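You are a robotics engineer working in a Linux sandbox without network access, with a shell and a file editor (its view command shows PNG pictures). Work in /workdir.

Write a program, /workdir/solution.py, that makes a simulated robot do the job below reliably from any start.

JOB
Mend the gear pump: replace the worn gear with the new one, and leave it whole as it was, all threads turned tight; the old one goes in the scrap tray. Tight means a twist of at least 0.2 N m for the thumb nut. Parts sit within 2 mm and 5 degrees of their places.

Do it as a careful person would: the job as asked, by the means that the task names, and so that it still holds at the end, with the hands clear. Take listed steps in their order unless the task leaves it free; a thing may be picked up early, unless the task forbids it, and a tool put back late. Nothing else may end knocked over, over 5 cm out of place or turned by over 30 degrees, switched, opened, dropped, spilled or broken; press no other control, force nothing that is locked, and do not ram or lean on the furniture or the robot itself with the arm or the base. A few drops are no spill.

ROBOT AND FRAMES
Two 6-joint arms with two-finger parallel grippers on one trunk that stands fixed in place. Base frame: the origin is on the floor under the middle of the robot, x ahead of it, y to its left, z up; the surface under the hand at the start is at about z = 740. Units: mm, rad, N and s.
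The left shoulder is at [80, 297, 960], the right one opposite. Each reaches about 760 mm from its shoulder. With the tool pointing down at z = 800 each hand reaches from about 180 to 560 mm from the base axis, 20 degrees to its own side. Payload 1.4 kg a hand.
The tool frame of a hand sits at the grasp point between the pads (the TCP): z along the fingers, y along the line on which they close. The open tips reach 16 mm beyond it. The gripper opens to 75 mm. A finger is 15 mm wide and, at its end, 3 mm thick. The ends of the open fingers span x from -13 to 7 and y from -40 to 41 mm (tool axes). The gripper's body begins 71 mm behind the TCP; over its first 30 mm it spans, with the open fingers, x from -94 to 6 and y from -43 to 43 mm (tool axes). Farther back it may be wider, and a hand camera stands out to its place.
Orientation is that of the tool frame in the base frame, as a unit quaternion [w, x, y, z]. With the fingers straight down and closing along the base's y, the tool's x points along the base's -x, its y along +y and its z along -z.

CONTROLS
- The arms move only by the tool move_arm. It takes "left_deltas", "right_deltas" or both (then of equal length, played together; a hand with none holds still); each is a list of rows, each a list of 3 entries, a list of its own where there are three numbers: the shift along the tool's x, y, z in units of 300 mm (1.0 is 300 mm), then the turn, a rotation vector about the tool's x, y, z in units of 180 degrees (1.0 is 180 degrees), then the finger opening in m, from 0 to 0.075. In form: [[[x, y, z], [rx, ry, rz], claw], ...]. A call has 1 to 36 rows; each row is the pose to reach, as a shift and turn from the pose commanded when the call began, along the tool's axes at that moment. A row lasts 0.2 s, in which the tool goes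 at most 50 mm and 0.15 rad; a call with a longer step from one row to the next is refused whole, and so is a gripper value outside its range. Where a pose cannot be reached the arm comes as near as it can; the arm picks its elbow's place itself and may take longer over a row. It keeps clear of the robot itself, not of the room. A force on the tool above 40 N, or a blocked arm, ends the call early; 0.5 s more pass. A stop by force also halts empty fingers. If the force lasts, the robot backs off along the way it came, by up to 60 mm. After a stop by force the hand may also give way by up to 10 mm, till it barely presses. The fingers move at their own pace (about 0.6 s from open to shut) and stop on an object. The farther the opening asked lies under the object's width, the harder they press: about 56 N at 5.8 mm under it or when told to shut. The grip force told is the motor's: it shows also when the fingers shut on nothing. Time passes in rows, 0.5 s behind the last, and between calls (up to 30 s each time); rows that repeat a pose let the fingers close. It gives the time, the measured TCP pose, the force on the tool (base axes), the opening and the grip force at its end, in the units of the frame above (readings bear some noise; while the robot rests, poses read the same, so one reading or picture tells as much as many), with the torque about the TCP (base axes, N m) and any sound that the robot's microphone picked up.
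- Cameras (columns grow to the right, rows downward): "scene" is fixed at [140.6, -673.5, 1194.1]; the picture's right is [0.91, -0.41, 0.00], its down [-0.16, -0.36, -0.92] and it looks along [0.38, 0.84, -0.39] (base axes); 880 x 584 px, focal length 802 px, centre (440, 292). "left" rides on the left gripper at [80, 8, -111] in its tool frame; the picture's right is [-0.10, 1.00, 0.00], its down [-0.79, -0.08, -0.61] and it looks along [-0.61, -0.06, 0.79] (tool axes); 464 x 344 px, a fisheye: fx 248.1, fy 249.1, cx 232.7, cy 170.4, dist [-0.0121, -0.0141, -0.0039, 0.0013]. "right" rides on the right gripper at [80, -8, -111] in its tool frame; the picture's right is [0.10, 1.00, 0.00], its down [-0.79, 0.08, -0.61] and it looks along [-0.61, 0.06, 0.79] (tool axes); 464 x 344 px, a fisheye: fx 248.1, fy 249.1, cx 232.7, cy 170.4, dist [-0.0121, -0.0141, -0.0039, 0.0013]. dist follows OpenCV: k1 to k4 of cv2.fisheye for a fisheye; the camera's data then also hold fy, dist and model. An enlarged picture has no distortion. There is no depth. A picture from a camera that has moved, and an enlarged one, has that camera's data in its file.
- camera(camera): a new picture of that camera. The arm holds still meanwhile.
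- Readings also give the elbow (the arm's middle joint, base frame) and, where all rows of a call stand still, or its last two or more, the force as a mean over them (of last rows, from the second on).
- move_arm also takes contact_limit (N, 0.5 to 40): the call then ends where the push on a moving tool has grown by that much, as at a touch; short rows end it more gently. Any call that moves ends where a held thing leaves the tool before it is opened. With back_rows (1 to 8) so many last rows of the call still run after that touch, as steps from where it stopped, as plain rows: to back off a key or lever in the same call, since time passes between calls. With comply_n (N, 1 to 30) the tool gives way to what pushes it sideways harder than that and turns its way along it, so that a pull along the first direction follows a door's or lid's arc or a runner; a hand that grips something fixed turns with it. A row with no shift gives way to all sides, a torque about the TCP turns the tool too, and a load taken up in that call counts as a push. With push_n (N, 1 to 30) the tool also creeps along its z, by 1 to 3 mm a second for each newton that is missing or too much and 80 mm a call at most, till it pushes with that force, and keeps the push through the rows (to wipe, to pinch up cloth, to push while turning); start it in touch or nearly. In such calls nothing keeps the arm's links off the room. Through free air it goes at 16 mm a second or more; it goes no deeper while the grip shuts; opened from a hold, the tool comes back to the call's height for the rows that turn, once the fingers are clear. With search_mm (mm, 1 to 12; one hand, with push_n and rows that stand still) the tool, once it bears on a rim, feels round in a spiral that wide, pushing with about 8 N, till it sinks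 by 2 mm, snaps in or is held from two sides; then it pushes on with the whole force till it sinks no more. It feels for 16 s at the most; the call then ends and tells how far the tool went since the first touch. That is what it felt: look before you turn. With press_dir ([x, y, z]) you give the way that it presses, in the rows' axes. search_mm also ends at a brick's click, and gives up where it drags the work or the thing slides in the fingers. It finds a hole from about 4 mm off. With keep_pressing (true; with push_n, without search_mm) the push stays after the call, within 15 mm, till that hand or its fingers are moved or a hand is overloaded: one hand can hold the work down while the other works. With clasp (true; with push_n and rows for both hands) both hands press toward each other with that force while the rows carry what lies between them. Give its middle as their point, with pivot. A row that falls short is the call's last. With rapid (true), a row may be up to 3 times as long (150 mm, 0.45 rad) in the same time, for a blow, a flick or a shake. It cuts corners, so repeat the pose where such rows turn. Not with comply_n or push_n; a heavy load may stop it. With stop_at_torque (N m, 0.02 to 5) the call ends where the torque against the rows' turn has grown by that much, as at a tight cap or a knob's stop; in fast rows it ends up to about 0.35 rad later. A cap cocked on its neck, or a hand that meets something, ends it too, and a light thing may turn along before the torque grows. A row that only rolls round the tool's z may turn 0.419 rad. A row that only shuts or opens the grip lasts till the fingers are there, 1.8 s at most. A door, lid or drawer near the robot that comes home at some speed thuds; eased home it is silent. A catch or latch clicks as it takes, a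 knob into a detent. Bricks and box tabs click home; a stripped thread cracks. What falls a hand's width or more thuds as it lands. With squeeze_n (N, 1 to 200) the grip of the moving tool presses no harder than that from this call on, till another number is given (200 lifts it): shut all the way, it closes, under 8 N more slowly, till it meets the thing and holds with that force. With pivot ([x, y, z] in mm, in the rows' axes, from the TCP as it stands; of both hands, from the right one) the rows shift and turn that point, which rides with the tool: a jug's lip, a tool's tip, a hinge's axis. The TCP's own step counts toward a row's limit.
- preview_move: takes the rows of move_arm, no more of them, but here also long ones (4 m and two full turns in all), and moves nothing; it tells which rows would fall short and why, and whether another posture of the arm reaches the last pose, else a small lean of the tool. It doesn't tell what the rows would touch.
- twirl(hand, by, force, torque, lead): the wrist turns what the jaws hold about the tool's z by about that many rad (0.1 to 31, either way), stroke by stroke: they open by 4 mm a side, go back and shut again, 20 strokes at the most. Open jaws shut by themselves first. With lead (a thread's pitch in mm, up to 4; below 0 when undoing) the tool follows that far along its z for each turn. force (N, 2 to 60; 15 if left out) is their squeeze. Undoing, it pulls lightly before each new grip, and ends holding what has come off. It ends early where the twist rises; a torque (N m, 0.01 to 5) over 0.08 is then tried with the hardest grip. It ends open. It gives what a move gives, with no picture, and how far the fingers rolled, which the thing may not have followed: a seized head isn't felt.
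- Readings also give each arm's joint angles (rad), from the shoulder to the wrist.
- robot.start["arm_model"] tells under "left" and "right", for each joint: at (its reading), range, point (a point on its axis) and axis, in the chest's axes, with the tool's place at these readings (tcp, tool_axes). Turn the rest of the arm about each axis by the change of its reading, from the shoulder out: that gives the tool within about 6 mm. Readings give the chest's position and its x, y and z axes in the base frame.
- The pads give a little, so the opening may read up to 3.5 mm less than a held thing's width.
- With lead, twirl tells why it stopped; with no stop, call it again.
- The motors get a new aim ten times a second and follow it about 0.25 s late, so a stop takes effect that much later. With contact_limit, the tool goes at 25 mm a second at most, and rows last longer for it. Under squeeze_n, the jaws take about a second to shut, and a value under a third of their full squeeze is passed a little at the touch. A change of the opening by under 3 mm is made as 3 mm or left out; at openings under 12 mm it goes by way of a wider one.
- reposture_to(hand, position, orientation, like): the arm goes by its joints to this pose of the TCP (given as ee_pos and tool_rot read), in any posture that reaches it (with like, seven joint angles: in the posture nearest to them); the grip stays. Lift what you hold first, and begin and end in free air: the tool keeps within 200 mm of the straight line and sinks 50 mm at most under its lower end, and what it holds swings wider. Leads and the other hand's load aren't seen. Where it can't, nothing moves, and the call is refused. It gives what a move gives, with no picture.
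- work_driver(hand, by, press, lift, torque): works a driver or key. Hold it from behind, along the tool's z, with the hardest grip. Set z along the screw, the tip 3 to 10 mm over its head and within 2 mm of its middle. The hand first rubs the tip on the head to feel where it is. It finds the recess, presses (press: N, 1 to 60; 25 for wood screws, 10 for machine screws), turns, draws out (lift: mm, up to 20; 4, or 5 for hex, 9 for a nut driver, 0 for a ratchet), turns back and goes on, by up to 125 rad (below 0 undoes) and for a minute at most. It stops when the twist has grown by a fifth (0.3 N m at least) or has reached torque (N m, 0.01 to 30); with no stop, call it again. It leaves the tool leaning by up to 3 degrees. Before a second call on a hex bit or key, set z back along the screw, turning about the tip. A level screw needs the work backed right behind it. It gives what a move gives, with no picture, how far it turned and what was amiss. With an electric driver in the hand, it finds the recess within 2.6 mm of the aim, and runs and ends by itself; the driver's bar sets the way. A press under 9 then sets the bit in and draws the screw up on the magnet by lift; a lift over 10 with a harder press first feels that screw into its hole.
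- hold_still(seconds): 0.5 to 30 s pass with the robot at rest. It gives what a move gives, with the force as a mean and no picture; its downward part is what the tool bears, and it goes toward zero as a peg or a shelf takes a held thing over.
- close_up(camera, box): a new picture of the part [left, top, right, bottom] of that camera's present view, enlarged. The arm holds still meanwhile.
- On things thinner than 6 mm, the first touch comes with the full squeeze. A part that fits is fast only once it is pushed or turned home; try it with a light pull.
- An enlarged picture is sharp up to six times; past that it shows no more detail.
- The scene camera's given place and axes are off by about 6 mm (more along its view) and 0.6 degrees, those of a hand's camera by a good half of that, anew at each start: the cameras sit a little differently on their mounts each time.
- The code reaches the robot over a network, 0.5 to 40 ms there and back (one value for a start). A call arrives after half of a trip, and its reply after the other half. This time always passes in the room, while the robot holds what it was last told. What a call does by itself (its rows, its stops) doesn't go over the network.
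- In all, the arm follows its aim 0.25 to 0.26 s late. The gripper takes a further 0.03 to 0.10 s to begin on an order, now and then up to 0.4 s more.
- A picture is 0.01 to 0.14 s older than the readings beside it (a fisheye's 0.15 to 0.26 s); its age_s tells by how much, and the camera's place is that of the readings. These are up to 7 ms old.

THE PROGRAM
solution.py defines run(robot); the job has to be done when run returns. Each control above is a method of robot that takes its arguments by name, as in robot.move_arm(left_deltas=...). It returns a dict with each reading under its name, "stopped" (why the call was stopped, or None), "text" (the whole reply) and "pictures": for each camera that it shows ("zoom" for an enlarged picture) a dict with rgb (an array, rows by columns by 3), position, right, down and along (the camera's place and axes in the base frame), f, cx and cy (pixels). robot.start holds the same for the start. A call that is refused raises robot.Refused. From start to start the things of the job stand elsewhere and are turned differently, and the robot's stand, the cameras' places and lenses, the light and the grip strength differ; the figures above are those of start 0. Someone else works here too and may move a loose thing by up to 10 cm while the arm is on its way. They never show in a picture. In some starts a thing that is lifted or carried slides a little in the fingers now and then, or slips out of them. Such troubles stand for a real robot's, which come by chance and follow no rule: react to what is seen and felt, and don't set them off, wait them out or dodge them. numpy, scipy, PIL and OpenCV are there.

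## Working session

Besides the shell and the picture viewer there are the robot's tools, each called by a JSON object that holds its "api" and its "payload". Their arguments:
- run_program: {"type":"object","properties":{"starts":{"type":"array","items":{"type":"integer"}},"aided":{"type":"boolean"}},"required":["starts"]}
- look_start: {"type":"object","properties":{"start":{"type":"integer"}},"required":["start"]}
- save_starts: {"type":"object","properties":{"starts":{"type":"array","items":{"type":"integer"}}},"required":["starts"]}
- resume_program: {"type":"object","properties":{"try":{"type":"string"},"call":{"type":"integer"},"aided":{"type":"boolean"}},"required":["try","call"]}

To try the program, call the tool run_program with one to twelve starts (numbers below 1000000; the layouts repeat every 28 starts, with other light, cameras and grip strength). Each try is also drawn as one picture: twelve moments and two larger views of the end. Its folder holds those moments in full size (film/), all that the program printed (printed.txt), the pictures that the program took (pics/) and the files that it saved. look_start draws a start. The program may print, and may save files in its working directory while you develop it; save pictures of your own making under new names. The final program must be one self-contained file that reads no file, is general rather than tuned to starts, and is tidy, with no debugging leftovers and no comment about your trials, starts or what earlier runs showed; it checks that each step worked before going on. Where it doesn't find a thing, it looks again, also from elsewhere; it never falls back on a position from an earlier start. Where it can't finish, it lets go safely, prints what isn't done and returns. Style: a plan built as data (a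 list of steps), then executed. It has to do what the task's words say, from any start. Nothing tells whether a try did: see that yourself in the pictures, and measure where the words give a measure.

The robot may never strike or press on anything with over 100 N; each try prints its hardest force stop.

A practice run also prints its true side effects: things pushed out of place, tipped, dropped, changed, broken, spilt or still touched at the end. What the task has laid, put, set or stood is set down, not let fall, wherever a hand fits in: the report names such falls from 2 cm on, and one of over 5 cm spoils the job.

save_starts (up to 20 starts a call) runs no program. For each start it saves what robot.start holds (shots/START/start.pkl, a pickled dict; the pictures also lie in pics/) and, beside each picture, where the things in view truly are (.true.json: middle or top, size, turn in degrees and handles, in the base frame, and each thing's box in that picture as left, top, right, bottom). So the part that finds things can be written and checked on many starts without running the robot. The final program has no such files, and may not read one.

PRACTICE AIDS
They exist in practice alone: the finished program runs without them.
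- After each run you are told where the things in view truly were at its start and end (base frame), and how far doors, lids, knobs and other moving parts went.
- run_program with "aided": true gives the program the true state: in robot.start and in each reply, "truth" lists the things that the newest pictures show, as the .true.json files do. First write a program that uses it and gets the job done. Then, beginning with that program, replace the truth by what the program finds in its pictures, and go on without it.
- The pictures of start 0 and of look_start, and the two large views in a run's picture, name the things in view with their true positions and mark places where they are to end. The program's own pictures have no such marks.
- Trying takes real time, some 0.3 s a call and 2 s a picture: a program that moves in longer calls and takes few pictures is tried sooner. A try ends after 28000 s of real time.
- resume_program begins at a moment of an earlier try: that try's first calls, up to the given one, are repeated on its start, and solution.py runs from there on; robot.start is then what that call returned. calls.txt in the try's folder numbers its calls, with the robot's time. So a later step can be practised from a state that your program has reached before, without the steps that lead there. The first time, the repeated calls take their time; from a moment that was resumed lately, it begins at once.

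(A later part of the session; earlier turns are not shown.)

{"api": "run_program", "payload": {"starts": [182,183,184,185,186,187,188,189,190,191]}}

```text
start 182: the program ran to its end; ended at 2162 s after 1119 calls; force stops 0; side effects: none; picture: runs/061_start182/film.png
truly, at the start (base frame, mm): new gear middle [283.0, 145.0, 768.0], turned -27.0 degrees; beige wear plate middle [388.0, 280.0, 786.0], turned -90.0 degrees; pump cover middle [388.0, 280.0, 801.0], turned -90.0 degrees; thumb nut middle [361.0, 326.0, 810.0], turned -90.0 degrees; thumb nut middle [415.0, 326.0, 810.0], turned -90.0 degrees; thumb nut middle [361.0, 234.0, 810.0], turned -90.0 degrees; thumb nut middle [415.0, 234.0, 810.0], turned -90.0 degrees; scrap top [488.0, -100.0, 744.0], turned -90.0 degrees; gear holder middle [368.0, 60.0, 749.0], turned -90.0 degrees; leaflet middle [597.0, 271.0, 873.0], turned -74.0 degrees; scrap tray middle [488.0, -100.0, 754.0], turned -90.0 degrees
truly, at the end (base frame, mm): steel gear middle [388.0, 298.0, 778.0], turned -90.0 degrees; new gear middle [388.0, 262.0, 778.0], turned -46.0 degrees; beige wear plate middle [388.0, 280.0, 786.0], turned -90.0 degrees; pump cover middle [388.0, 280.0, 801.0], turned -90.0 degrees; thumb nut middle [361.0, 326.0, 810.0], turned -155.0 degrees; thumb nut middle [415.0, 326.0, 810.0], turned -5.0 degrees; thumb nut middle [361.0, 234.0, 810.0], turned -116.0 degrees; thumb nut middle [415.0, 234.0, 810.0], turned -84.0 degrees; worn gear middle [490.0, -101.0, 772.0], turned 179.0 degrees; scrap top [488.0, -100.0, 744.0], turned -90.0 degrees; green lead middle [309.0, -438.0, 743.0]; green plug middle [427.0, -412.0, 747.0], turned -90.0 degrees; green plug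 middle [427.0, -464.0, 747.0], turned -90.0 degrees; yellow plug middle [424.0, -516.0, 747.0], turned -90.0 degrees; leaflet middle [597.0, 271.0, 873.0], turned -74.0 degrees; gear holder middle [368.0, 60.0, 749.0], turned -90.0 degrees
While trying to take off thumb nut 3: the thumb nut slipped out of the fingers.
While trying to take off the wear plate: the wear plate slipped out of the fingers.
While trying to fit the new gear: the new gear slipped out of the fingers.
The pump is mended, and the worn gear is in the scrap tray.

start 183: the program ran to its end; ended at 1976 s after 985 calls; force stops 0; side effects: none; picture: runs/061_start183/film.png
truly, at the start (base frame, mm): new gear middle [298.0, 132.0, 768.0], turned 128.0 degrees; beige wear plate middle [438.0, 280.0, 786.0], turned -90.0 degrees; pump cover middle [438.0, 280.0, 801.0], turned -90.0 degrees; thumb nut middle [411.0, 326.0, 810.0], turned -90.0 degrees; thumb nut middle [465.0, 326.0, 810.0], turned -90.0 degrees; thumb nut middle [411.0, 234.0, 810.0], turned -90.0 degrees; thumb nut middle [465.0, 234.0, 810.0], turned -90.0 degrees; scrap top [538.0, -100.0, 744.0], turned -90.0 degrees; gear holder middle [418.0, 60.0, 749.0], turned -90.0 degrees; scrap tray middle [538.0, -100.0, 754.0], turned -90.0 degrees; leaflet middle [636.0, 200.0, 873.0], turned -84.0 degrees
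truly, at the end (base frame, mm): new gear middle [438.0, 262.0, 778.0], turned 165.0 degrees; beige wear plate middle [438.0, 280.0, 786.0], turned -90.0 degrees; pump cover middle [438.0, 281.0, 801.0], turned -90.0 degrees; thumb nut middle [411.0, 326.0, 810.0], turned -86.0 degrees; thumb nut middle [465.0, 326.0, 810.0], turned -42.0 degrees; thumb nut middle [411.0, 234.0, 810.0], turned -105.0 degrees; thumb nut middle [465.0, 234.0, 810.0], turned -110.0 degrees; worn gear middle [538.0, -103.0, 772.0], turned -166.0 degrees; scrap top [538.0, -100.0, 744.0], turned -90.0 degrees; green lead middle [359.0, -438.0, 743.0]; green plug middle [477.0, -412.0, 747.0], turned -90.0 degrees; green plug middle [477.0, -464.0, 747.0], turned -90.0 degrees; yellow plug middle [474.0, -516.0, 747.0], turned -90.0 degrees; gear holder middle [418.0, 60.0, 749.0], turned -90.0 degrees; leaflet middle [636.0, 200.0, 873.0], turned -84.0 degrees; scrap tray middle [538.0, -100.0, 754.0], turned -90.0 degrees
The pump is mended, and the worn gear is in the scrap tray.

start 184: the program ran to its end; ended at 2011 s after 989 calls; force stops 0; side effects: none; picture: runs/061_start184/film.png
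truly, at the start (base frame, mm): new gear middle [549.0, 27.0, 768.0], turned -121.0 degrees; beige wear plate middle [438.0, 180.0, 786.0], turned -90.0 degrees; pump cover middle [438.0, 180.0, 801.0], turned -90.0 degrees; thumb nut middle [411.0, 226.0, 810.0], turned -90.0 degrees; thumb nut middle [465.0, 226.0, 810.0], turned -90.0 degrees; thumb nut middle [411.0, 134.0, 810.0], turned -90.0 degrees; thumb nut middle [465.0, 134.0, 810.0], turned -90.0 degrees; scrap top [538.0, -200.0, 744.0], turned -90.0 degrees; gear holder middle [418.0, -40.0, 749.0], turned -90.0 degrees; scrap tray middle [538.0, -200.0, 754.0], turned -90.0 degrees
truly, at the end (base frame, mm): steel gear middle [438.0, 198.0, 778.0], turned -91.0 degrees; new gear middle [438.0, 162.0, 778.0], turned -74.0 degrees; beige wear plate middle [438.0, 180.0, 786.0], turned -90.0 degrees; pump cover middle [438.0, 180.0, 801.0], turned -90.0 degrees; thumb nut middle [411.0, 226.0, 810.0], turned -63.0 degrees; thumb nut middle [465.0, 226.0, 810.0], turned -74.0 degrees; thumb nut middle [411.0, 134.0, 810.0], turned -83.0 degrees; thumb nut middle [465.0, 134.0, 810.0], turned -36.0 degrees; worn gear middle [536.0, -201.0, 772.0], turned -129.0 degrees; scrap top [538.0, -200.0, 744.0], turned -90.0 degrees; green lead middle [358.0, -538.0, 743.0]; green plug middle [477.0, -512.0, 747.0], turned -90.0 degrees; green plug middle [477.0, -564.0, 747.0], turned -90.0 degrees; yellow plug middle [474.0, -616.0, 747.0], turned -90.0 degrees; scrap tray middle [538.0, -200.0, 754.0], turned -90.0 degrees; gear holder middle [418.0, -40.0, 749.0], turned -90.0 degrees
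While trying to fit the new gear: the new gear was not seen where it had been.
The pump is mended, and the worn gear is in the scrap tray.

start 185: the program ran to its end; ended at 1963 s after 1028 calls; force stops 0; side effects: none; picture: runs/061_start185/film.png
truly, at the start (base frame, mm): new gear middle [571.0, 81.0, 768.0], turned 83.0 degrees; beige wear plate middle [488.0, 230.0, 786.0], turned -90.0 degrees; pump cover middle [488.0, 230.0, 801.0], turned -90.0 degrees; thumb nut middle [461.0, 276.0, 810.0], turned -90.0 degrees; thumb nut middle [515.0, 276.0, 810.0], turned -90.0 degrees; thumb nut middle [461.0, 184.0, 810.0], turned -90.0 degrees; thumb nut middle [515.0, 184.0, 810.0], turned -90.0 degrees; scrap top [588.0, -150.0, 744.0], turned -90.0 degrees; gear holder middle [468.0, 10.0, 749.0], turned -90.0 degrees; scrap tray middle [588.0, -150.0, 754.0], turned -90.0 degrees
truly, at the end (base frame, mm): steel gear middle [488.0, 248.0, 778.0], turned -91.0 degrees; new gear middle [488.0, 212.0, 778.0], turned 106.0 degrees; beige wear plate middle [488.0, 230.0, 786.0], turned -90.0 degrees; pump cover middle [488.0, 230.0, 801.0], turned -90.0 degrees; thumb nut middle [461.0, 276.0, 810.0], turned -107.0 degrees; thumb nut middle [515.0, 276.0, 810.0], turned -95.0 degrees; thumb nut middle [461.0, 184.0, 810.0], turned -104.0 degrees; thumb nut middle [515.0, 184.0, 810.0], turned -101.0 degrees; worn gear middle [586.0, -151.0, 772.0], turned -121.0 degrees; scrap top [588.0, -150.0, 744.0], turned -90.0 degrees; green lead middle [409.0, -488.0, 743.0]; green plug middle [527.0, -462.0, 747.0], turned -90.0 degrees; green plug middle [527.0, -514.0, 747.0], turned -90.0 degrees; yellow plug middle [524.0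, -566.0, 747.0], turned -90.0 degrees
While trying to put the wear plate back: the wear plate was not seen where it had been.
The pump is mended, and the worn gear is in the scrap tray.

start 186: the program ran to its end; ended at 2371 s after 1310 calls; force stops 0; side effects: none; picture: runs/061_start186/film.png
truly, at the start (base frame, mm): new gear middle [612.0, -96.0, 759.0], turned -142.0 degrees; beige wear plate middle [538.0, 130.0, 786.0], turned -90.0 degrees; pump cover middle [538.0, 130.0, 801.0], turned -90.0 degrees; thumb nut middle [511.0, 176.0, 810.0], turned -90.0 degrees; thumb nut middle [565.0, 176.0, 810.0], turned -90.0 degrees; thumb nut middle [511.0, 84.0, 810.0], turned -90.0 degrees; thumb nut middle [565.0, 84.0, 810.0], turned -90.0 degrees; scrap top [638.0, -250.0, 744.0], turned -90.0 degrees; gear holder middle [528.0, -96.0, 749.0], turned -79.0 degrees
truly, at the end (base frame, mm): steel gear middle [538.0, 148.0, 778.0], turned -91.0 degrees; new gear middle [538.0, 112.0, 778.0], turned -14.0 degrees; beige wear plate middle [538.0, 130.0, 786.0], turned -90.0 degrees; pump cover middle [538.0, 130.0, 801.0], turned -90.0 degrees; thumb nut middle [511.0, 176.0, 810.0], turned -91.0 degrees; thumb nut middle [565.0, 176.0, 810.0], turned -49.0 degrees; thumb nut middle [511.0, 84.0, 810.0], turned -95.0 degrees; thumb nut middle [565.0, 84.0, 810.0], turned -103.0 degrees; worn gear middle [639.0, -252.0, 772.0], turned -169.0 degrees; scrap top [638.0, -250.0, 744.0], turned -90.0 degrees; green lead middle [458.0, -588.0, 743.0]; green plug middle [577.0, -562.0, 747.0], turned -90.0 degrees; gear holder middle [528.0, -96.0, 749.0], turned -79.0 degrees
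While trying to put the worn gear in the scrap tray: the worn gear was not seen where it had been.
The pump is mended, and the worn gear is in the scrap tray.

start 187: the program ran to its end; ended at 1904 s after 969 calls; force stops 0; side effects: none; picture: runs/061_start187/film.png
truly, at the start (base frame, mm): new gear middle [501.0, 140.0, 768.0], turned -162.0 degrees; beige wear plate middle [438.0, 280.0, 786.0], turned -90.0 degrees; pump cover middle [438.0, 280.0, 801.0], turned -90.0 degrees; thumb nut middle [411.0, 326.0, 810.0], turned -90.0 degrees; thumb nut middle [465.0, 326.0, 810.0], turned -90.0 degrees; thumb nut middle [411.0, 234.0, 810.0], turned -90.0 degrees; thumb nut middle [465.0, 234.0, 810.0], turned -90.0 degrees; scrap top [538.0, -100.0, 744.0], turned -90.0 degrees; gear holder middle [418.0, 60.0, 749.0], turned -90.0 degrees; scrap tray middle [538.0, -100.0, 754.0], turned -90.0 degrees; leaflet middle [678.0, 212.0, 873.0], turned -91.0 degrees
truly, at the end (base frame, mm): new gear middle [438.0, 262.0, 778.0], turned -165.0 degrees; beige wear plate middle [438.0, 280.0, 786.0], turned -90.0 degrees; pump cover middle [438.0, 280.0, 801.0], turned -90.0 degrees; thumb nut middle [411.0, 326.0, 810.0], turned -103.0 degrees; thumb nut middle [465.0, 326.0, 810.0], turned -100.0 degrees; thumb nut middle [411.0, 234.0, 810.0], turned -112.0 degrees; thumb nut middle [465.0, 234.0, 810.0], turned -99.0 degrees; worn gear middle [537.0, -101.0, 772.0], turned -169.0 degrees; scrap top [538.0, -100.0, 744.0], turned -90.0 degrees; green lead middle [359.0, -438.0, 743.0]; green plug middle [477.0, -412.0, 747.0], turned -90.0 degrees; green plug middle [477.0, -464.0, 747.0], turned -90.0 degrees; yellow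 plug middle [474.0, -516.0, 747.0], turned -90.0 degrees; gear holder middle [418.0, 60.0, 749.0], turned -90.0 degrees; scrap tray middle [538.0, -100.0, 754.0], turned -90.0 degrees
The pump is mended, and the worn gear is in the scrap tray.

start 188: the program ran to its end; ended at 1972 s after 1006 calls; force stops 0; side effects: none; picture: runs/061_start188/film.png
truly, at the start (base frame, mm): new gear middle [386.0, 133.0, 768.0], turned -87.0 degrees; beige wear plate middle [488.0, 230.0, 786.0], turned -90.0 degrees; pump cover middle [488.0, 230.0, 801.0], turned -90.0 degrees; thumb nut middle [461.0, 276.0, 810.0], turned -90.0 degrees; thumb nut middle [515.0, 276.0, 810.0], turned -90.0 degrees; thumb nut middle [461.0, 184.0, 810.0], turned -90.0 degrees; thumb nut middle [515.0, 184.0, 810.0], turned -90.0 degrees; scrap top [588.0, -150.0, 744.0], turned -90.0 degrees; gear holder middle [468.0, 10.0, 749.0], turned -90.0 degrees; scrap tray middle [588.0, -150.0, 754.0], turned -90.0 degrees
truly, at the end (base frame, mm): steel gear middle [488.0, 248.0, 778.0], turned -91.0 degrees; new gear middle [488.0, 212.0, 778.0], turned -74.0 degrees; beige wear plate middle [488.0, 230.0, 786.0], turned -90.0 degrees; pump cover middle [488.0, 230.0, 801.0], turned -89.0 degrees; thumb nut middle [461.0, 276.0, 810.0], turned -106.0 degrees; thumb nut middle [515.0, 276.0, 810.0], turned -89.0 degrees; thumb nut middle [461.0, 184.0, 810.0], turned -103.0 degrees; thumb nut middle [515.0, 184.0, 810.0], turned -97.0 degrees; worn gear middle [587.0, -151.0, 772.0], turned -143.0 degrees; scrap top [588.0, -150.0, 744.0], turned -90.0 degrees; green lead middle [409.0, -488.0, 743.0]; green plug middle [527.0, -462.0, 747.0], turned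 -90.0 degrees; green plug middle [527.0, -514.0, 747.0], turned -90.0 degrees; yellow plug middle [524.0, -566.0, 747.0], turned -90.0 degrees
While trying to put the cover back: the cover slipped out of the fingers.
The pump is mended, and the worn gear is in the scrap tray.

start 189: the program ran to its end; ended at 2066 s after 1078 calls; force stops 0; side effects: none; picture: runs/061_start189/film.png
truly, at the start (base frame, mm): new gear middle [521.0, -256.0, 768.0], turned 71.0 degrees; beige wear plate middle [488.0, 130.0, 786.0], turned -90.0 degrees; pump cover middle [488.0, 130.0, 801.0], turned -90.0 degrees; thumb nut middle [461.0, 176.0, 810.0], turned -90.0 degrees; thumb nut middle [515.0, 176.0, 810.0], turned -90.0 degrees; thumb nut middle [461.0, 84.0, 810.0], turned -90.0 degrees; thumb nut middle [515.0, 84.0, 810.0], turned -90.0 degrees; scrap top [581.0, -98.0, 744.0], turned 109.0 degrees; gear holder middle [468.0, -90.0, 749.0], turned -90.0 degrees; scrap tray middle [581.0, -98.0, 754.0], turned 109.0 degrees
truly, at the end (base frame, mm): new gear middle [488.0, 112.0, 778.0], turned 105.0 degrees; beige wear plate middle [488.0, 129.0, 786.0], turned -90.0 degrees; pump cover middle [488.0, 130.0, 801.0], turned -90.0 degrees; thumb nut middle [461.0, 176.0, 810.0], turned -90.0 degrees; thumb nut middle [515.0, 176.0, 810.0], turned 14.0 degrees; thumb nut middle [461.0, 84.0, 810.0], turned -95.0 degrees; thumb nut middle [515.0, 84.0, 810.0], turned -42.0 degrees; worn gear middle [580.0, -102.0, 772.0], turned -106.0 degrees; scrap top [581.0, -98.0, 744.0], turned 109.0 degrees; green lead middle [408.0, -588.0, 743.0]; green plug middle [527.0, -562.0, 747.0], turned -90.0 degrees; green plug middle [527.0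, -614.0, 747.0], turned -90.0 degrees; gear holder middle [468.0, -90.0, 749.0], turned -90.0 degrees; yellow plug middle [524.0, -666.0, 747.0], turned -90.0 degrees
The pump is mended, and the worn gear is in the scrap tray.

start 190: the program ran to its end; ended at 2365 s after 1310 calls; force stops 0; side effects: none; picture: runs/061_start190/film.png
truly, at the start (base frame, mm): new gear middle [434.0, -24.0, 759.0], turned 75.0 degrees; beige wear plate middle [538.0, 130.0, 786.0], turned -90.0 degrees; pump cover middle [538.0, 130.0, 801.0], turned -90.0 degrees; thumb nut middle [511.0, 176.0, 810.0], turned -90.0 degrees; thumb nut middle [565.0, 176.0, 810.0], turned -90.0 degrees; thumb nut middle [511.0, 84.0, 810.0], turned -90.0 degrees; thumb nut middle [565.0, 84.0, 810.0], turned -90.0 degrees; scrap top [638.0, -250.0, 744.0], turned -90.0 degrees; gear holder middle [489.0, -84.0, 749.0], turned -128.0 degrees
truly, at the end (base frame, mm): steel gear middle [538.0, 148.0, 778.0], turned -90.0 degrees; new gear middle [538.0, 112.0, 778.0], turned 76.0 degrees; beige wear plate middle [538.0, 130.0, 786.0], turned -90.0 degrees; pump cover middle [538.0, 130.0, 801.0], turned -90.0 degrees; thumb nut middle [511.0, 176.0, 810.0], turned -86.0 degrees; thumb nut middle [565.0, 176.0, 810.0], turned -50.0 degrees; thumb nut middle [511.0, 84.0, 810.0], turned -94.0 degrees; thumb nut middle [565.0, 84.0, 810.0], turned -104.0 degrees; worn gear middle [637.0, -251.0, 772.0], turned -135.0 degrees; scrap top [638.0, -250.0, 744.0], turned -90.0 degrees; green lead middle [458.0, -588.0, 743.0]; green plug middle [577.0, -562.0, 747.0], turned -90.0 degrees; gear holder middle [489.0, -84.0, 749.0], turned -128.0 degrees; green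 plug middle [577.0, -614.0, 747.0], turned -90.0 degrees; scrap tray middle [638.0, -250.0, 754.0], turned -90.0 degrees
While trying to fit the new gear: the new gear was not seen where it had been.
The pump is mended, and the worn gear is in the scrap tray.

start 191: the program ran to its end; ended at 1978 s after 987 calls; force stops 0; side effects: none; picture: runs/061_start191/film.png
truly, at the start (base frame, mm): new gear middle [464.0, -16.0, 765.0], turned 11.0 degrees; beige wear plate middle [438.0, 180.0, 786.0], turned -90.0 degrees; pump cover middle [438.0, 180.0, 801.0], turned -90.0 degrees; thumb nut middle [411.0, 226.0, 810.0], turned -90.0 degrees; thumb nut middle [465.0, 226.0, 810.0], turned -90.0 degrees; thumb nut middle [411.0, 134.0, 810.0], turned -90.0 degrees; thumb nut middle [465.0, 134.0, 810.0], turned -90.0 degrees; scrap top [538.0, -200.0, 744.0], turned -90.0 degrees; gear holder middle [391.0, -36.0, 749.0], turned -119.0 degrees; leaflet middle [638.0, 159.0, 873.0], turned -80.0 degrees; scrap tray middle [538.0, -200.0, 754.0], turned -90.0 degrees
truly, at the end (base frame, mm): new gear middle [438.0, 162.0, 778.0], turned 16.0 degrees; beige wear plate middle [438.0, 180.0, 786.0], turned -90.0 degrees; pump cover middle [438.0, 180.0, 801.0], turned -90.0 degrees; thumb nut middle [411.0, 226.0, 810.0], turned -118.0 degrees; thumb nut middle [465.0, 226.0, 810.0], turned -81.0 degrees; thumb nut middle [411.0, 134.0, 810.0], turned -81.0 degrees; thumb nut middle [465.0, 134.0, 810.0], turned -94.0 degrees; worn gear middle [540.0, -202.0, 772.0], turned -135.0 degrees; scrap top [538.0, -200.0, 744.0], turned -90.0 degrees; green lead middle [358.0, -538.0, 743.0]; green plug middle [477.0, -512.0, 747.0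], turned -90.0 degrees; green plug middle [477.0, -564.0, 747.0], turned -90.0 degrees; yellow plug middle [474.0, -616.0, 747.0], turned -90.0 degrees; scrap tray middle [538.0, -200.0, 754.0], turned -90.0 degrees; gear holder middle [391.0, -36.0, 749.0], turned -119.0 degrees
The pump is mended, and the worn gear is in the scrap tray.
```

```bash
cd /workdir; cmp solution.py /tmp/final_2.py && cmp solution.py runs/061_start191/solution.py && echo same; python - <<'E'
from PIL import Image, ImageDraw
import glob
ds=sorted(glob.glob('/workdir/runs/061_start*'))
W,H=520,345
M=Image.new('RGB',(W*4,H*3))
for k,d in enumerate(ds):
    f=sorted(glob.glob(d+'/film/*.png'))[-1]
    im=Image.open(f).convert('RGB').resize((W,H),Image.LANCZOS);ImageDraw.Draw(im).text((4,4),d[-3:],fill='yellow');M.paste(im,(k%4*W,k//4*H))
M.save('/tmp/ends.png')
E
for d in runs/061_start*; do tail -1 $d/calls.txt; done
```

```text
same
1119 2161.7 s move_arm
985 1976.0 s move_arm
989 2010.7 s move_arm
1028 1962.7 s move_arm
1310 2371.0 s move_arm
969 1904.3 s move_arm
1006 1972.2 s move_arm
1078 2065.7 s move_arm
1310 2364.7 s move_arm
987 1977.6 s move_arm
```

View /tmp/ends.png

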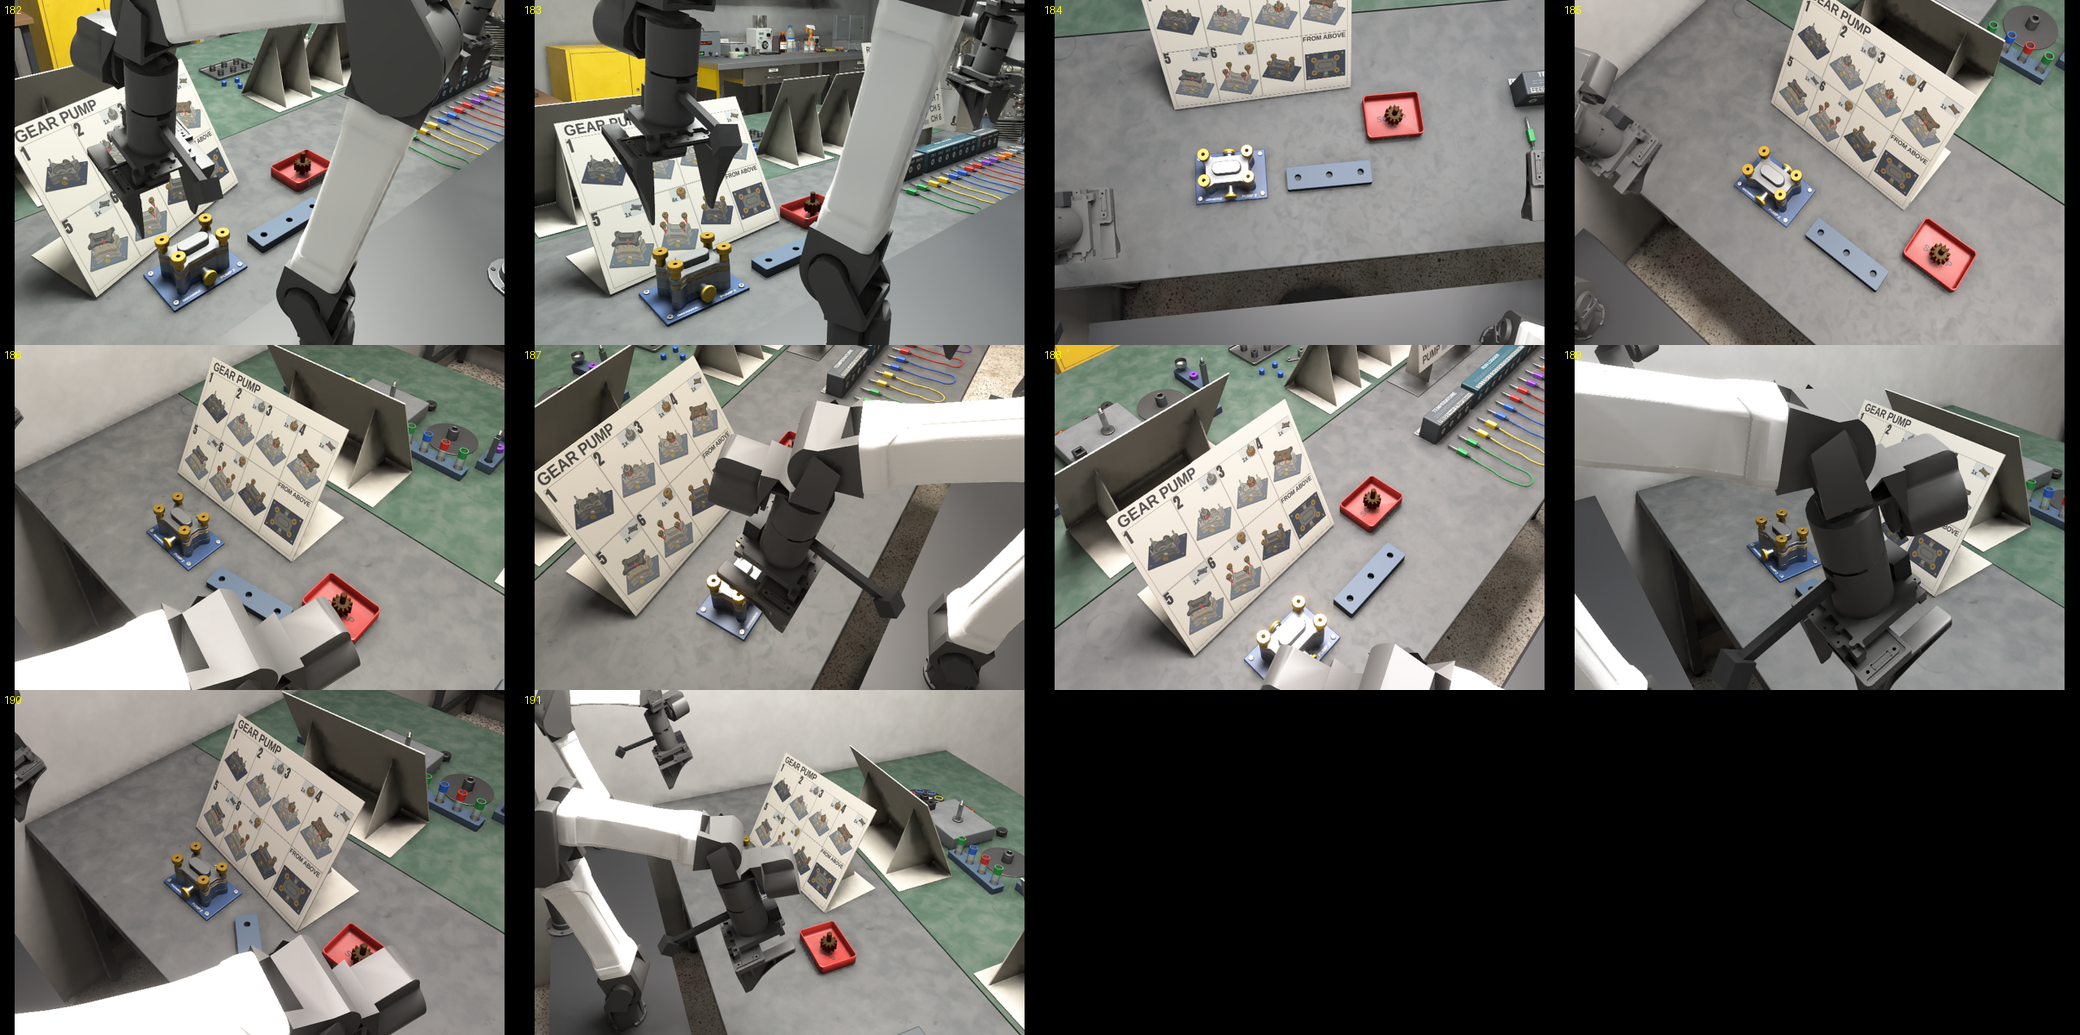

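{"api": "run_program", "payload": {"starts": [192,193,194,195,196,197,198,199,200,201,202,203]}}

```text
start 192: the program ran to its end; ended at 2021 s after 1040 calls; force stops 0; side effects: none; picture: runs/062_start192/film.png
truly, at the start (base frame, mm): new gear middle [337.0, 111.0, 765.0], turned -163.0 degrees; beige wear plate middle [488.0, 180.0, 786.0], turned -90.0 degrees; pump cover middle [488.0, 180.0, 801.0], turned -90.0 degrees; thumb nut middle [461.0, 226.0, 810.0], turned -90.0 degrees; thumb nut middle [515.0, 226.0, 810.0], turned -90.0 degrees; thumb nut middle [461.0, 134.0, 810.0], turned -90.0 degrees; thumb nut middle [515.0, 134.0, 810.0], turned -90.0 degrees; scrap top [588.0, -200.0, 744.0], turned -90.0 degrees; gear holder middle [350.0, -11.0, 749.0], turned -90.0 degrees; scrap tray middle [588.0, -200.0, 754.0], turned -90.0 degrees; leaflet middle [700.0, 115.0, 873.0], turned -107.0 degrees
truly, at the end (base frame, mm): new gear middle [488.0, 162.0, 778.0], turned -106.0 degrees; beige wear plate middle [488.0, 180.0, 786.0], turned -90.0 degrees; pump cover middle [488.0, 180.0, 801.0], turned -90.0 degrees; thumb nut middle [461.0, 226.0, 810.0], turned -98.0 degrees; thumb nut middle [515.0, 226.0, 810.0], turned -79.0 degrees; thumb nut middle [461.0, 134.0, 810.0], turned -97.0 degrees; thumb nut middle [515.0, 134.0, 810.0], turned -34.0 degrees; worn gear middle [589.0, -202.0, 772.0], turned -105.0 degrees; scrap top [588.0, -200.0, 744.0], turned -90.0 degrees; green lead middle [408.0, -538.0, 743.0]; green plug middle [527.0, -512.0, 747.0], turned -90.0 degrees; green plug middle [527.0, -564.0, 747.0], turned -90.0 degrees; yellow plug middle [524.0, -616.0, 747.0], turned -90.0 degrees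; scrap tray middle [588.0, -200.0, 754.0], turned -90.0 degrees; gear holder middle [350.0, -11.0, 749.0], turned -90.0 degrees
The pump is mended, and the worn gear is in the scrap tray.

start 193: the program ran to its end; ended at 2079 s after 1107 calls; force stops 0; side effects: none; picture: runs/062_start193/film.png
truly, at the start (base frame, mm): new gear middle [597.0, -161.0, 768.0], turned -21.0 degrees; beige wear plate middle [488.0, 130.0, 786.0], turned -90.0 degrees; pump cover middle [488.0, 130.0, 801.0], turned -90.0 degrees; thumb nut middle [461.0, 176.0, 810.0], turned -90.0 degrees; thumb nut middle [515.0, 176.0, 810.0], turned -90.0 degrees; thumb nut middle [461.0, 84.0, 810.0], turned -90.0 degrees; thumb nut middle [515.0, 84.0, 810.0], turned -90.0 degrees; scrap top [576.0, -47.0, 744.0], turned -88.0 degrees; gear holder middle [468.0, -90.0, 749.0], turned -90.0 degrees; scrap tray middle [576.0, -47.0, 754.0], turned -88.0 degrees
truly, at the end (base frame, mm): new gear middle [488.0, 112.0, 778.0], turned 16.0 degrees; beige wear plate middle [488.0, 130.0, 786.0], turned -90.0 degrees; pump cover middle [488.0, 130.0, 801.0], turned -90.0 degrees; thumb nut middle [461.0, 176.0, 810.0], turned -90.0 degrees; thumb nut middle [515.0, 176.0, 810.0], turned -18.0 degrees; thumb nut middle [461.0, 84.0, 810.0], turned -100.0 degrees; thumb nut middle [515.0, 84.0, 810.0], turned -68.0 degrees; worn gear middle [576.0, -45.0, 772.0], turned -111.0 degrees; scrap top [576.0, -47.0, 744.0], turned -88.0 degrees; green lead middle [408.0, -588.0, 743.0]; green plug middle [527.0, -562.0, 747.0], turned -90.0 degrees; green plug middle [527.0, -614.0, 747.0], turned -90.0 degrees; gear holder middle [468.0, -90.0, 749.0], turned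 -90.0 degrees
The pump is mended, and the worn gear is in the scrap tray.

start 194: the program ran to its end; ended at 2189 s after 1156 calls; force stops 0; side effects: none; picture: runs/062_start194/film.png
truly, at the start (base frame, mm): new gear middle [449.0, 104.0, 768.0], turned 80.0 degrees; beige wear plate middle [538.0, 230.0, 786.0], turned -90.0 degrees; pump cover middle [538.0, 230.0, 801.0], turned -90.0 degrees; thumb nut middle [511.0, 276.0, 810.0], turned -90.0 degrees; thumb nut middle [565.0, 276.0, 810.0], turned -90.0 degrees; thumb nut middle [511.0, 184.0, 810.0], turned -90.0 degrees; thumb nut middle [565.0, 184.0, 810.0], turned -90.0 degrees; scrap top [638.0, -150.0, 744.0], turned -90.0 degrees; gear holder middle [518.0, 10.0, 749.0], turned -90.0 degrees
truly, at the end (base frame, mm): new gear middle [538.0, 212.0, 778.0], turned 17.0 degrees; beige wear plate middle [538.0, 230.0, 786.0], turned -90.0 degrees; pump cover middle [538.0, 230.0, 801.0], turned -90.0 degrees; thumb nut middle [511.0, 276.0, 810.0], turned -100.0 degrees; thumb nut middle [565.0, 276.0, 810.0], turned -111.0 degrees; thumb nut middle [511.0, 184.0, 810.0], turned -80.0 degrees; thumb nut middle [565.0, 184.0, 810.0], turned -86.0 degrees; worn gear middle [637.0, -150.0, 772.0], turned -122.0 degrees; scrap top [638.0, -150.0, 744.0], turned -90.0 degrees; green lead middle [459.0, -488.0, 743.0]; green plug middle [577.0, -462.0, 747.0], turned -90.0 degrees; green plug middle [577.0, -514.0, 747.0], turned -90.0 degrees; yellow plug middle [574.0, -566.0, 747.0], turned -90.0 degrees
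While trying to take off the cover: the cover slipped out of the fingers.
While trying to fit the new gear: the new gear slipped out of the fingers.
The pump is mended, and the worn gear is in the scrap tray.

start 195: the program ran to its end; ended at 1998 s after 1009 calls; force stops 0; side effects: none; picture: runs/062_start195/film.png
truly, at the start (base frame, mm): new gear middle [342.0, 123.0, 768.0], turned -56.0 degrees; beige wear plate middle [438.0, 230.0, 786.0], turned -90.0 degrees; pump cover middle [438.0, 230.0, 801.0], turned -90.0 degrees; thumb nut middle [411.0, 276.0, 810.0], turned -90.0 degrees; thumb nut middle [465.0, 276.0, 810.0], turned -90.0 degrees; thumb nut middle [411.0, 184.0, 810.0], turned -90.0 degrees; thumb nut middle [465.0, 184.0, 810.0], turned -90.0 degrees; scrap top [538.0, -150.0, 744.0], turned -90.0 degrees; gear holder middle [418.0, 10.0, 749.0], turned -90.0 degrees; scrap tray middle [538.0, -150.0, 754.0], turned -90.0 degrees; leaflet middle [682.0, 179.0, 873.0], turned -79.0 degrees
truly, at the end (base frame, mm): beige wear plate middle [438.0, 230.0, 786.0], turned -90.0 degrees; pump cover middle [438.0, 230.0, 801.0], turned -90.0 degrees; thumb nut middle [411.0, 276.0, 810.0], turned -28.0 degrees; thumb nut middle [465.0, 276.0, 810.0], turned -50.0 degrees; thumb nut middle [411.0, 184.0, 810.0], turned -91.0 degrees; thumb nut middle [465.0, 184.0, 810.0], turned -34.0 degrees; worn gear middle [537.0, -154.0, 772.0], turned -133.0 degrees; scrap top [538.0, -150.0, 744.0], turned -90.0 degrees; green lead middle [359.0, -488.0, 743.0]; green plug middle [477.0, -462.0, 747.0], turned -90.0 degrees; green plug middle [477.0, -514.0, 747.0], turned -90.0 degrees; yellow plug middle [474.0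, -566.0, 747.0], turned -90.0 degrees; scrap tray middle [538.0, -150.0, 754.0], turned -90.0 degrees
While trying to screw on thumb nut 2: the thumb nut was not seen where it had been.
The pump is mended, and the worn gear is in the scrap tray.

start 196: the program ran to its end; ended at 1940 s after 984 calls; force stops 0; side effects: none; picture: runs/062_start196/film.png
truly, at the start (base frame, mm): new gear middle [500.0, 56.0, 768.0], turned -120.0 degrees; beige wear plate middle [438.0, 230.0, 786.0], turned -90.0 degrees; pump cover middle [438.0, 230.0, 801.0], turned -90.0 degrees; thumb nut middle [411.0, 276.0, 810.0], turned -90.0 degrees; thumb nut middle [465.0, 276.0, 810.0], turned -90.0 degrees; thumb nut middle [411.0, 184.0, 810.0], turned -90.0 degrees; thumb nut middle [465.0, 184.0, 810.0], turned -90.0 degrees; scrap top [538.0, -150.0, 744.0], turned -90.0 degrees; gear holder middle [418.0, 10.0, 749.0], turned -90.0 degrees; scrap tray middle [538.0, -150.0, 754.0], turned -90.0 degrees
truly, at the end (base frame, mm): new gear middle [438.0, 212.0, 778.0], turned -105.0 degrees; beige wear plate middle [438.0, 230.0, 786.0], turned -90.0 degrees; pump cover middle [438.0, 230.0, 801.0], turned -90.0 degrees; thumb nut middle [411.0, 276.0, 810.0], turned -105.0 degrees; thumb nut middle [465.0, 276.0, 810.0], turned -104.0 degrees; thumb nut middle [411.0, 184.0, 810.0], turned -89.0 degrees; thumb nut middle [465.0, 184.0, 810.0], turned -89.0 degrees; worn gear middle [536.0, -151.0, 772.0], turned -136.0 degrees; scrap top [538.0, -150.0, 744.0], turned -90.0 degrees; green lead middle [359.0, -488.0, 743.0]; green plug middle [477.0, -462.0, 747.0], turned -90.0 degrees; green plug middle [477.0, -514.0, 747.0], turned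 -90.0 degrees; yellow plug middle [474.0, -566.0, 747.0], turned -90.0 degrees; scrap tray middle [538.0, -150.0, 754.0], turned -90.0 degrees
The pump is mended, and the worn gear is in the scrap tray.

start 197: the program ran to its end; ended at 2030 s after 1092 calls; force stops 0; side effects: none; picture: runs/062_start197/film.png
truly, at the start (base frame, mm): new gear middle [437.0, 202.0, 768.0], turned -20.0 degrees; beige wear plate middle [538.0, 230.0, 786.0], turned -90.0 degrees; pump cover middle [538.0, 230.0, 801.0], turned -90.0 degrees; thumb nut middle [511.0, 276.0, 810.0], turned -90.0 degrees; thumb nut middle [565.0, 276.0, 810.0], turned -90.0 degrees; thumb nut middle [511.0, 184.0, 810.0], turned -90.0 degrees; thumb nut middle [565.0, 184.0, 810.0], turned -90.0 degrees; scrap top [638.0, -150.0, 744.0], turned -90.0 degrees; gear holder middle [518.0, 10.0, 749.0], turned -90.0 degrees; scrap tray middle [638.0, -150.0, 754.0], turned -90.0 degrees
truly, at the end (base frame, mm): new gear middle [538.0, 212.0, 778.0], turned -15.0 degrees; beige wear plate middle [538.0, 230.0, 786.0], turned -90.0 degrees; pump cover middle [538.0, 230.0, 801.0], turned -90.0 degrees; thumb nut middle [511.0, 276.0, 810.0], turned -104.0 degrees; thumb nut middle [565.0, 276.0, 810.0], turned 53.0 degrees; thumb nut middle [511.0, 184.0, 810.0], turned -119.0 degrees; thumb nut middle [565.0, 184.0, 810.0], turned -57.0 degrees; worn gear middle [637.0, -151.0, 772.0], turned -123.0 degrees; scrap top [638.0, -150.0, 744.0], turned -90.0 degrees; green lead middle [459.0, -488.0, 743.0]; green plug middle [577.0, -462.0, 747.0], turned -90.0 degrees; green plug middle [577.0, -514.0, 747.0], turned -90.0 degrees; yellow plug middle [574.0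, -566.0, 747.0], turned -90.0 degrees
The pump is mended, and the worn gear is in the scrap tray.

start 198: the program ran to its end; ended at 2108 s after 1128 calls; force stops 0; side effects: none; picture: runs/062_start198/film.png
truly, at the start (base frame, mm): new gear middle [591.0, 17.0, 768.0], turned 73.0 degrees; beige wear plate middle [538.0, 180.0, 786.0], turned -90.0 degrees; pump cover middle [538.0, 180.0, 801.0], turned -90.0 degrees; thumb nut middle [511.0, 226.0, 810.0], turned -90.0 degrees; thumb nut middle [565.0, 226.0, 810.0], turned -90.0 degrees; thumb nut middle [511.0, 134.0, 810.0], turned -90.0 degrees; thumb nut middle [565.0, 134.0, 810.0], turned -90.0 degrees; scrap top [638.0, -200.0, 744.0], turned -90.0 degrees; gear holder middle [518.0, -40.0, 749.0], turned -90.0 degrees
truly, at the end (base frame, mm): new gear middle [538.0, 162.0, 778.0], turned 76.0 degrees; beige wear plate middle [538.0, 180.0, 786.0], turned -90.0 degrees; pump cover middle [538.0, 180.0, 801.0], turned -90.0 degrees; thumb nut middle [511.0, 226.0, 810.0], turned -89.0 degrees; thumb nut middle [565.0, 226.0, 810.0], turned 46.0 degrees; thumb nut middle [511.0, 134.0, 810.0], turned -86.0 degrees; thumb nut middle [565.0, 134.0, 810.0], turned -50.0 degrees; worn gear middle [633.0, -204.0, 772.0], turned -122.0 degrees; scrap top [638.0, -200.0, 744.0], turned -90.0 degrees; green lead middle [458.0, -538.0, 743.0]; green plug middle [577.0, -512.0, 747.0], turned -90.0 degrees; green plug middle [577.0, -564.0, 747.0], turned -90.0 degrees; yellow plug middle [574.0, -616.0, 747.0], turned -90.0 degrees
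The pump is mended, and the worn gear is in the scrap tray.

start 199: the program ran to its end; ended at 1932 s after 978 calls; force stops 0; side effects: none; picture: runs/062_start199/film.png
truly, at the start (base frame, mm): new gear middle [341.0, 135.0, 768.0], turned -134.0 degrees; beige wear plate middle [488.0, 230.0, 786.0], turned -90.0 degrees; pump cover middle [488.0, 230.0, 801.0], turned -90.0 degrees; thumb nut middle [461.0, 276.0, 810.0], turned -90.0 degrees; thumb nut middle [515.0, 276.0, 810.0], turned -90.0 degrees; thumb nut middle [461.0, 184.0, 810.0], turned -90.0 degrees; thumb nut middle [515.0, 184.0, 810.0], turned -90.0 degrees; scrap top [570.0, 57.0, 744.0], turned 98.0 degrees; gear holder middle [468.0, 10.0, 749.0], turned -90.0 degrees; scrap tray middle [570.0, 57.0, 754.0], turned 98.0 degrees
truly, at the end (base frame, mm): new gear middle [488.0, 212.0, 778.0], turned -104.0 degrees; beige wear plate middle [488.0, 230.0, 786.0], turned -90.0 degrees; pump cover middle [488.0, 230.0, 801.0], turned -90.0 degrees; thumb nut middle [461.0, 276.0, 810.0], turned -106.0 degrees; thumb nut middle [515.0, 276.0, 810.0], turned -105.0 degrees; thumb nut middle [461.0, 184.0, 810.0], turned -100.0 degrees; thumb nut middle [515.0, 184.0, 810.0], turned -113.0 degrees; worn gear middle [574.0, 59.0, 772.0], turned -105.0 degrees; scrap top [570.0, 57.0, 744.0], turned 98.0 degrees; green lead middle [409.0, -488.0, 743.0]; green plug middle [527.0, -462.0, 747.0], turned -90.0 degrees; green plug middle [527.0, -514.0, 747.0], turned -90.0 degrees; yellow plug middle [524.0, -566.0, 747.0], turned -90.0 degrees
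The pump is mended, and the worn gear is in the scrap tray.

start 200: the program ran to its end; ended at 2460 s after 1391 calls; force stops 0; side effects: none; picture: runs/062_start200/film.png
truly, at the start (base frame, mm): new gear middle [446.0, -186.0, 768.0], turned -23.0 degrees; beige wear plate middle [538.0, 130.0, 786.0], turned -90.0 degrees; pump cover middle [538.0, 130.0, 801.0], turned -90.0 degrees; thumb nut middle [511.0, 176.0, 810.0], turned -90.0 degrees; thumb nut middle [565.0, 176.0, 810.0], turned -90.0 degrees; thumb nut middle [511.0, 84.0, 810.0], turned -90.0 degrees; thumb nut middle [565.0, 84.0, 810.0], turned -90.0 degrees; scrap top [638.0, -250.0, 744.0], turned -90.0 degrees; gear holder middle [518.0, -90.0, 749.0], turned -90.0 degrees; scrap tray middle [638.0, -250.0, 754.0], turned -90.0 degrees
truly, at the end (base frame, mm): new gear middle [538.0, 112.0, 778.0], turned 15.0 degrees; beige wear plate middle [538.0, 130.0, 786.0], turned -90.0 degrees; pump cover middle [538.0, 130.0, 801.0], turned -90.0 degrees; thumb nut middle [511.0, 176.0, 810.0], turned -109.0 degrees; thumb nut middle [565.0, 176.0, 810.0], turned -107.0 degrees; thumb nut middle [511.0, 84.0, 810.0], turned -52.0 degrees; thumb nut middle [565.0, 84.0, 810.0], turned -36.0 degrees; worn gear middle [638.0, -253.0, 772.0], turned -130.0 degrees; scrap top [638.0, -250.0, 744.0], turned -90.0 degrees; green lead middle [458.0, -588.0, 743.0]; green plug middle [577.0, -562.0, 747.0], turned -90.0 degrees; gear holder middle [518.0, -90.0, 749.0], turned -90.0 degrees
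The pump is mended, and the worn gear is in the scrap tray.

start 201: the program ran to its end; ended at 2432 s after 1355 calls; force stops 0; side effects: none; picture: runs/062_start201/film.png
truly, at the start (base frame, mm): new gear middle [453.0, -130.0, 768.0], turned 123.0 degrees; beige wear plate middle [538.0, 130.0, 786.0], turned -90.0 degrees; pump cover middle [538.0, 130.0, 801.0], turned -90.0 degrees; thumb nut middle [511.0, 176.0, 810.0], turned -90.0 degrees; thumb nut middle [565.0, 176.0, 810.0], turned -90.0 degrees; thumb nut middle [511.0, 84.0, 810.0], turned -90.0 degrees; thumb nut middle [565.0, 84.0, 810.0], turned -90.0 degrees; scrap top [617.0, -112.0, 744.0], turned -101.0 degrees; gear holder middle [518.0, -90.0, 749.0], turned -90.0 degrees; scrap tray middle [617.0, -112.0, 754.0], turned -101.0 degrees
truly, at the end (base frame, mm): new gear middle [538.0, 112.0, 778.0], turned 16.0 degrees; beige wear plate middle [538.0, 130.0, 786.0], turned -90.0 degrees; pump cover middle [539.0, 130.0, 801.0], turned -90.0 degrees; thumb nut middle [511.0, 176.0, 810.0], turned -90.0 degrees; thumb nut middle [565.0, 176.0, 810.0], turned 12.0 degrees; thumb nut middle [511.0, 84.0, 810.0], turned -107.0 degrees; thumb nut middle [565.0, 84.0, 810.0], turned -59.0 degrees; worn gear middle [615.0, -112.0, 772.0], turned -120.0 degrees; scrap top [617.0, -112.0, 744.0], turned -101.0 degrees; green lead middle [458.0, -588.0, 743.0]; green plug middle [577.0, -562.0, 747.0], turned -90.0 degrees; green plug middle [577.0, -614.0, 747.0], turned -90.0 degrees; gear holder middle [518.0, -90.0, 749.0], turned -90.0 degrees
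While trying to stand the new gear up within reach: the new gear was not seen where it had been.
The pump is mended, and the worn gear is in the scrap tray.

start 202: the program ran to its end; ended at 2102 s after 1031 calls; force stops 0; side effects: none; picture: runs/062_start202/film.png
truly, at the start (base frame, mm): new gear middle [555.0, 65.0, 768.0], turned 100.0 degrees; beige wear plate middle [438.0, 180.0, 786.0], turned -90.0 degrees; pump cover middle [438.0, 180.0, 801.0], turned -90.0 degrees; thumb nut middle [411.0, 226.0, 810.0], turned -90.0 degrees; thumb nut middle [465.0, 226.0, 810.0], turned -90.0 degrees; thumb nut middle [411.0, 134.0, 810.0], turned -90.0 degrees; thumb nut middle [465.0, 134.0, 810.0], turned -90.0 degrees; scrap top [538.0, -200.0, 744.0], turned -90.0 degrees; gear holder middle [418.0, -40.0, 749.0], turned -90.0 degrees; scrap tray middle [538.0, -200.0, 754.0], turned -90.0 degrees
truly, at the end (base frame, mm): steel gear middle [438.0, 198.0, 778.0], turned -89.0 degrees; new gear middle [438.0, 162.0, 778.0], turned 73.0 degrees; beige wear plate middle [438.0, 180.0, 786.0], turned -90.0 degrees; pump cover middle [438.0, 180.0, 801.0], turned -90.0 degrees; thumb nut middle [411.0, 226.0, 810.0], turned -48.0 degrees; thumb nut middle [465.0, 226.0, 810.0], turned -58.0 degrees; thumb nut middle [411.0, 134.0, 810.0], turned -89.0 degrees; thumb nut middle [465.0, 134.0, 810.0], turned -91.0 degrees; worn gear middle [538.0, -203.0, 772.0], turned -150.0 degrees; scrap top [538.0, -200.0, 744.0], turned -90.0 degrees; green lead middle [358.0, -538.0, 743.0]; green plug middle [477.0, -512.0, 747.0], turned -90.0 degrees; green plug middle [477.0, -564.0, 747.0], turned -90.0 degrees; yellow plug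 middle [474.0, -616.0, 747.0], turned -90.0 degrees; scrap tray middle [538.0, -200.0, 754.0], turned -90.0 degrees; gear holder middle [418.0, -40.0, 749.0], turned -90.0 degrees
While trying to stand the new gear up within reach: the new gear was not seen where it had been.
While trying to put the worn gear in the scrap tray: the worn gear was not seen where it had been.
The pump is mended, and the worn gear is in the scrap tray.

start 203: the program ran to its end; ended at 2241 s after 1157 calls; force stops 0; side effects: none; picture: runs/062_start203/film.png
truly, at the start (base frame, mm): new gear middle [288.0, 190.0, 759.0], turned 2.0 degrees; beige wear plate middle [438.0, 280.0, 786.0], turned -90.0 degrees; pump cover middle [438.0, 280.0, 801.0], turned -90.0 degrees; thumb nut middle [411.0, 326.0, 810.0], turned -90.0 degrees; thumb nut middle [465.0, 326.0, 810.0], turned -90.0 degrees; thumb nut middle [411.0, 234.0, 810.0], turned -90.0 degrees; thumb nut middle [465.0, 234.0, 810.0], turned -90.0 degrees; scrap top [538.0, -100.0, 744.0], turned -90.0 degrees; gear holder middle [368.0, 74.0, 749.0], turned -89.0 degrees; scrap tray middle [538.0, -100.0, 754.0], turned -90.0 degrees; leaflet middle [650.0, 286.0, 873.0], turned -82.0 degrees
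truly, at the end (base frame, mm): new gear middle [438.0, 262.0, 778.0], turned 15.0 degrees; beige wear plate middle [438.0, 280.0, 786.0], turned -90.0 degrees; pump cover middle [438.0, 280.0, 801.0], turned -90.0 degrees; thumb nut middle [411.0, 326.0, 810.0], turned -105.0 degrees; thumb nut middle [465.0, 326.0, 810.0], turned -89.0 degrees; thumb nut middle [411.0, 234.0, 810.0], turned -109.0 degrees; thumb nut middle [465.0, 234.0, 810.0], turned -110.0 degrees; worn gear middle [539.0, -103.0, 772.0], turned -151.0 degrees; scrap top [538.0, -100.0, 744.0], turned -90.0 degrees; green lead middle [359.0, -438.0, 743.0]; green plug middle [477.0, -412.0, 747.0], turned -90.0 degrees; green plug middle [477.0, -464.0, 747.0], turned -90.0 degrees; yellow plug middle [474.0, -516.0, 747.0], turned -90.0 degrees; gear holder middle [368.0, 74.0, 749.0], turned -89.0 degrees; leaflet middle [655.0, 286.0, 873.0], turned -83.0 degrees; scrap tray middle [538.0, -100.0, 754.0], turned -90.0 degrees
While trying to stand the new gear up within reach: the new gear was not seen where it had been.
While trying to stand the new gear up within reach: the new gear slipped out of the fingers.
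While trying to put the wear plate back: the wear plate was not seen where it had been.
The pump is mended, and the worn gear is in the scrap tray.
```

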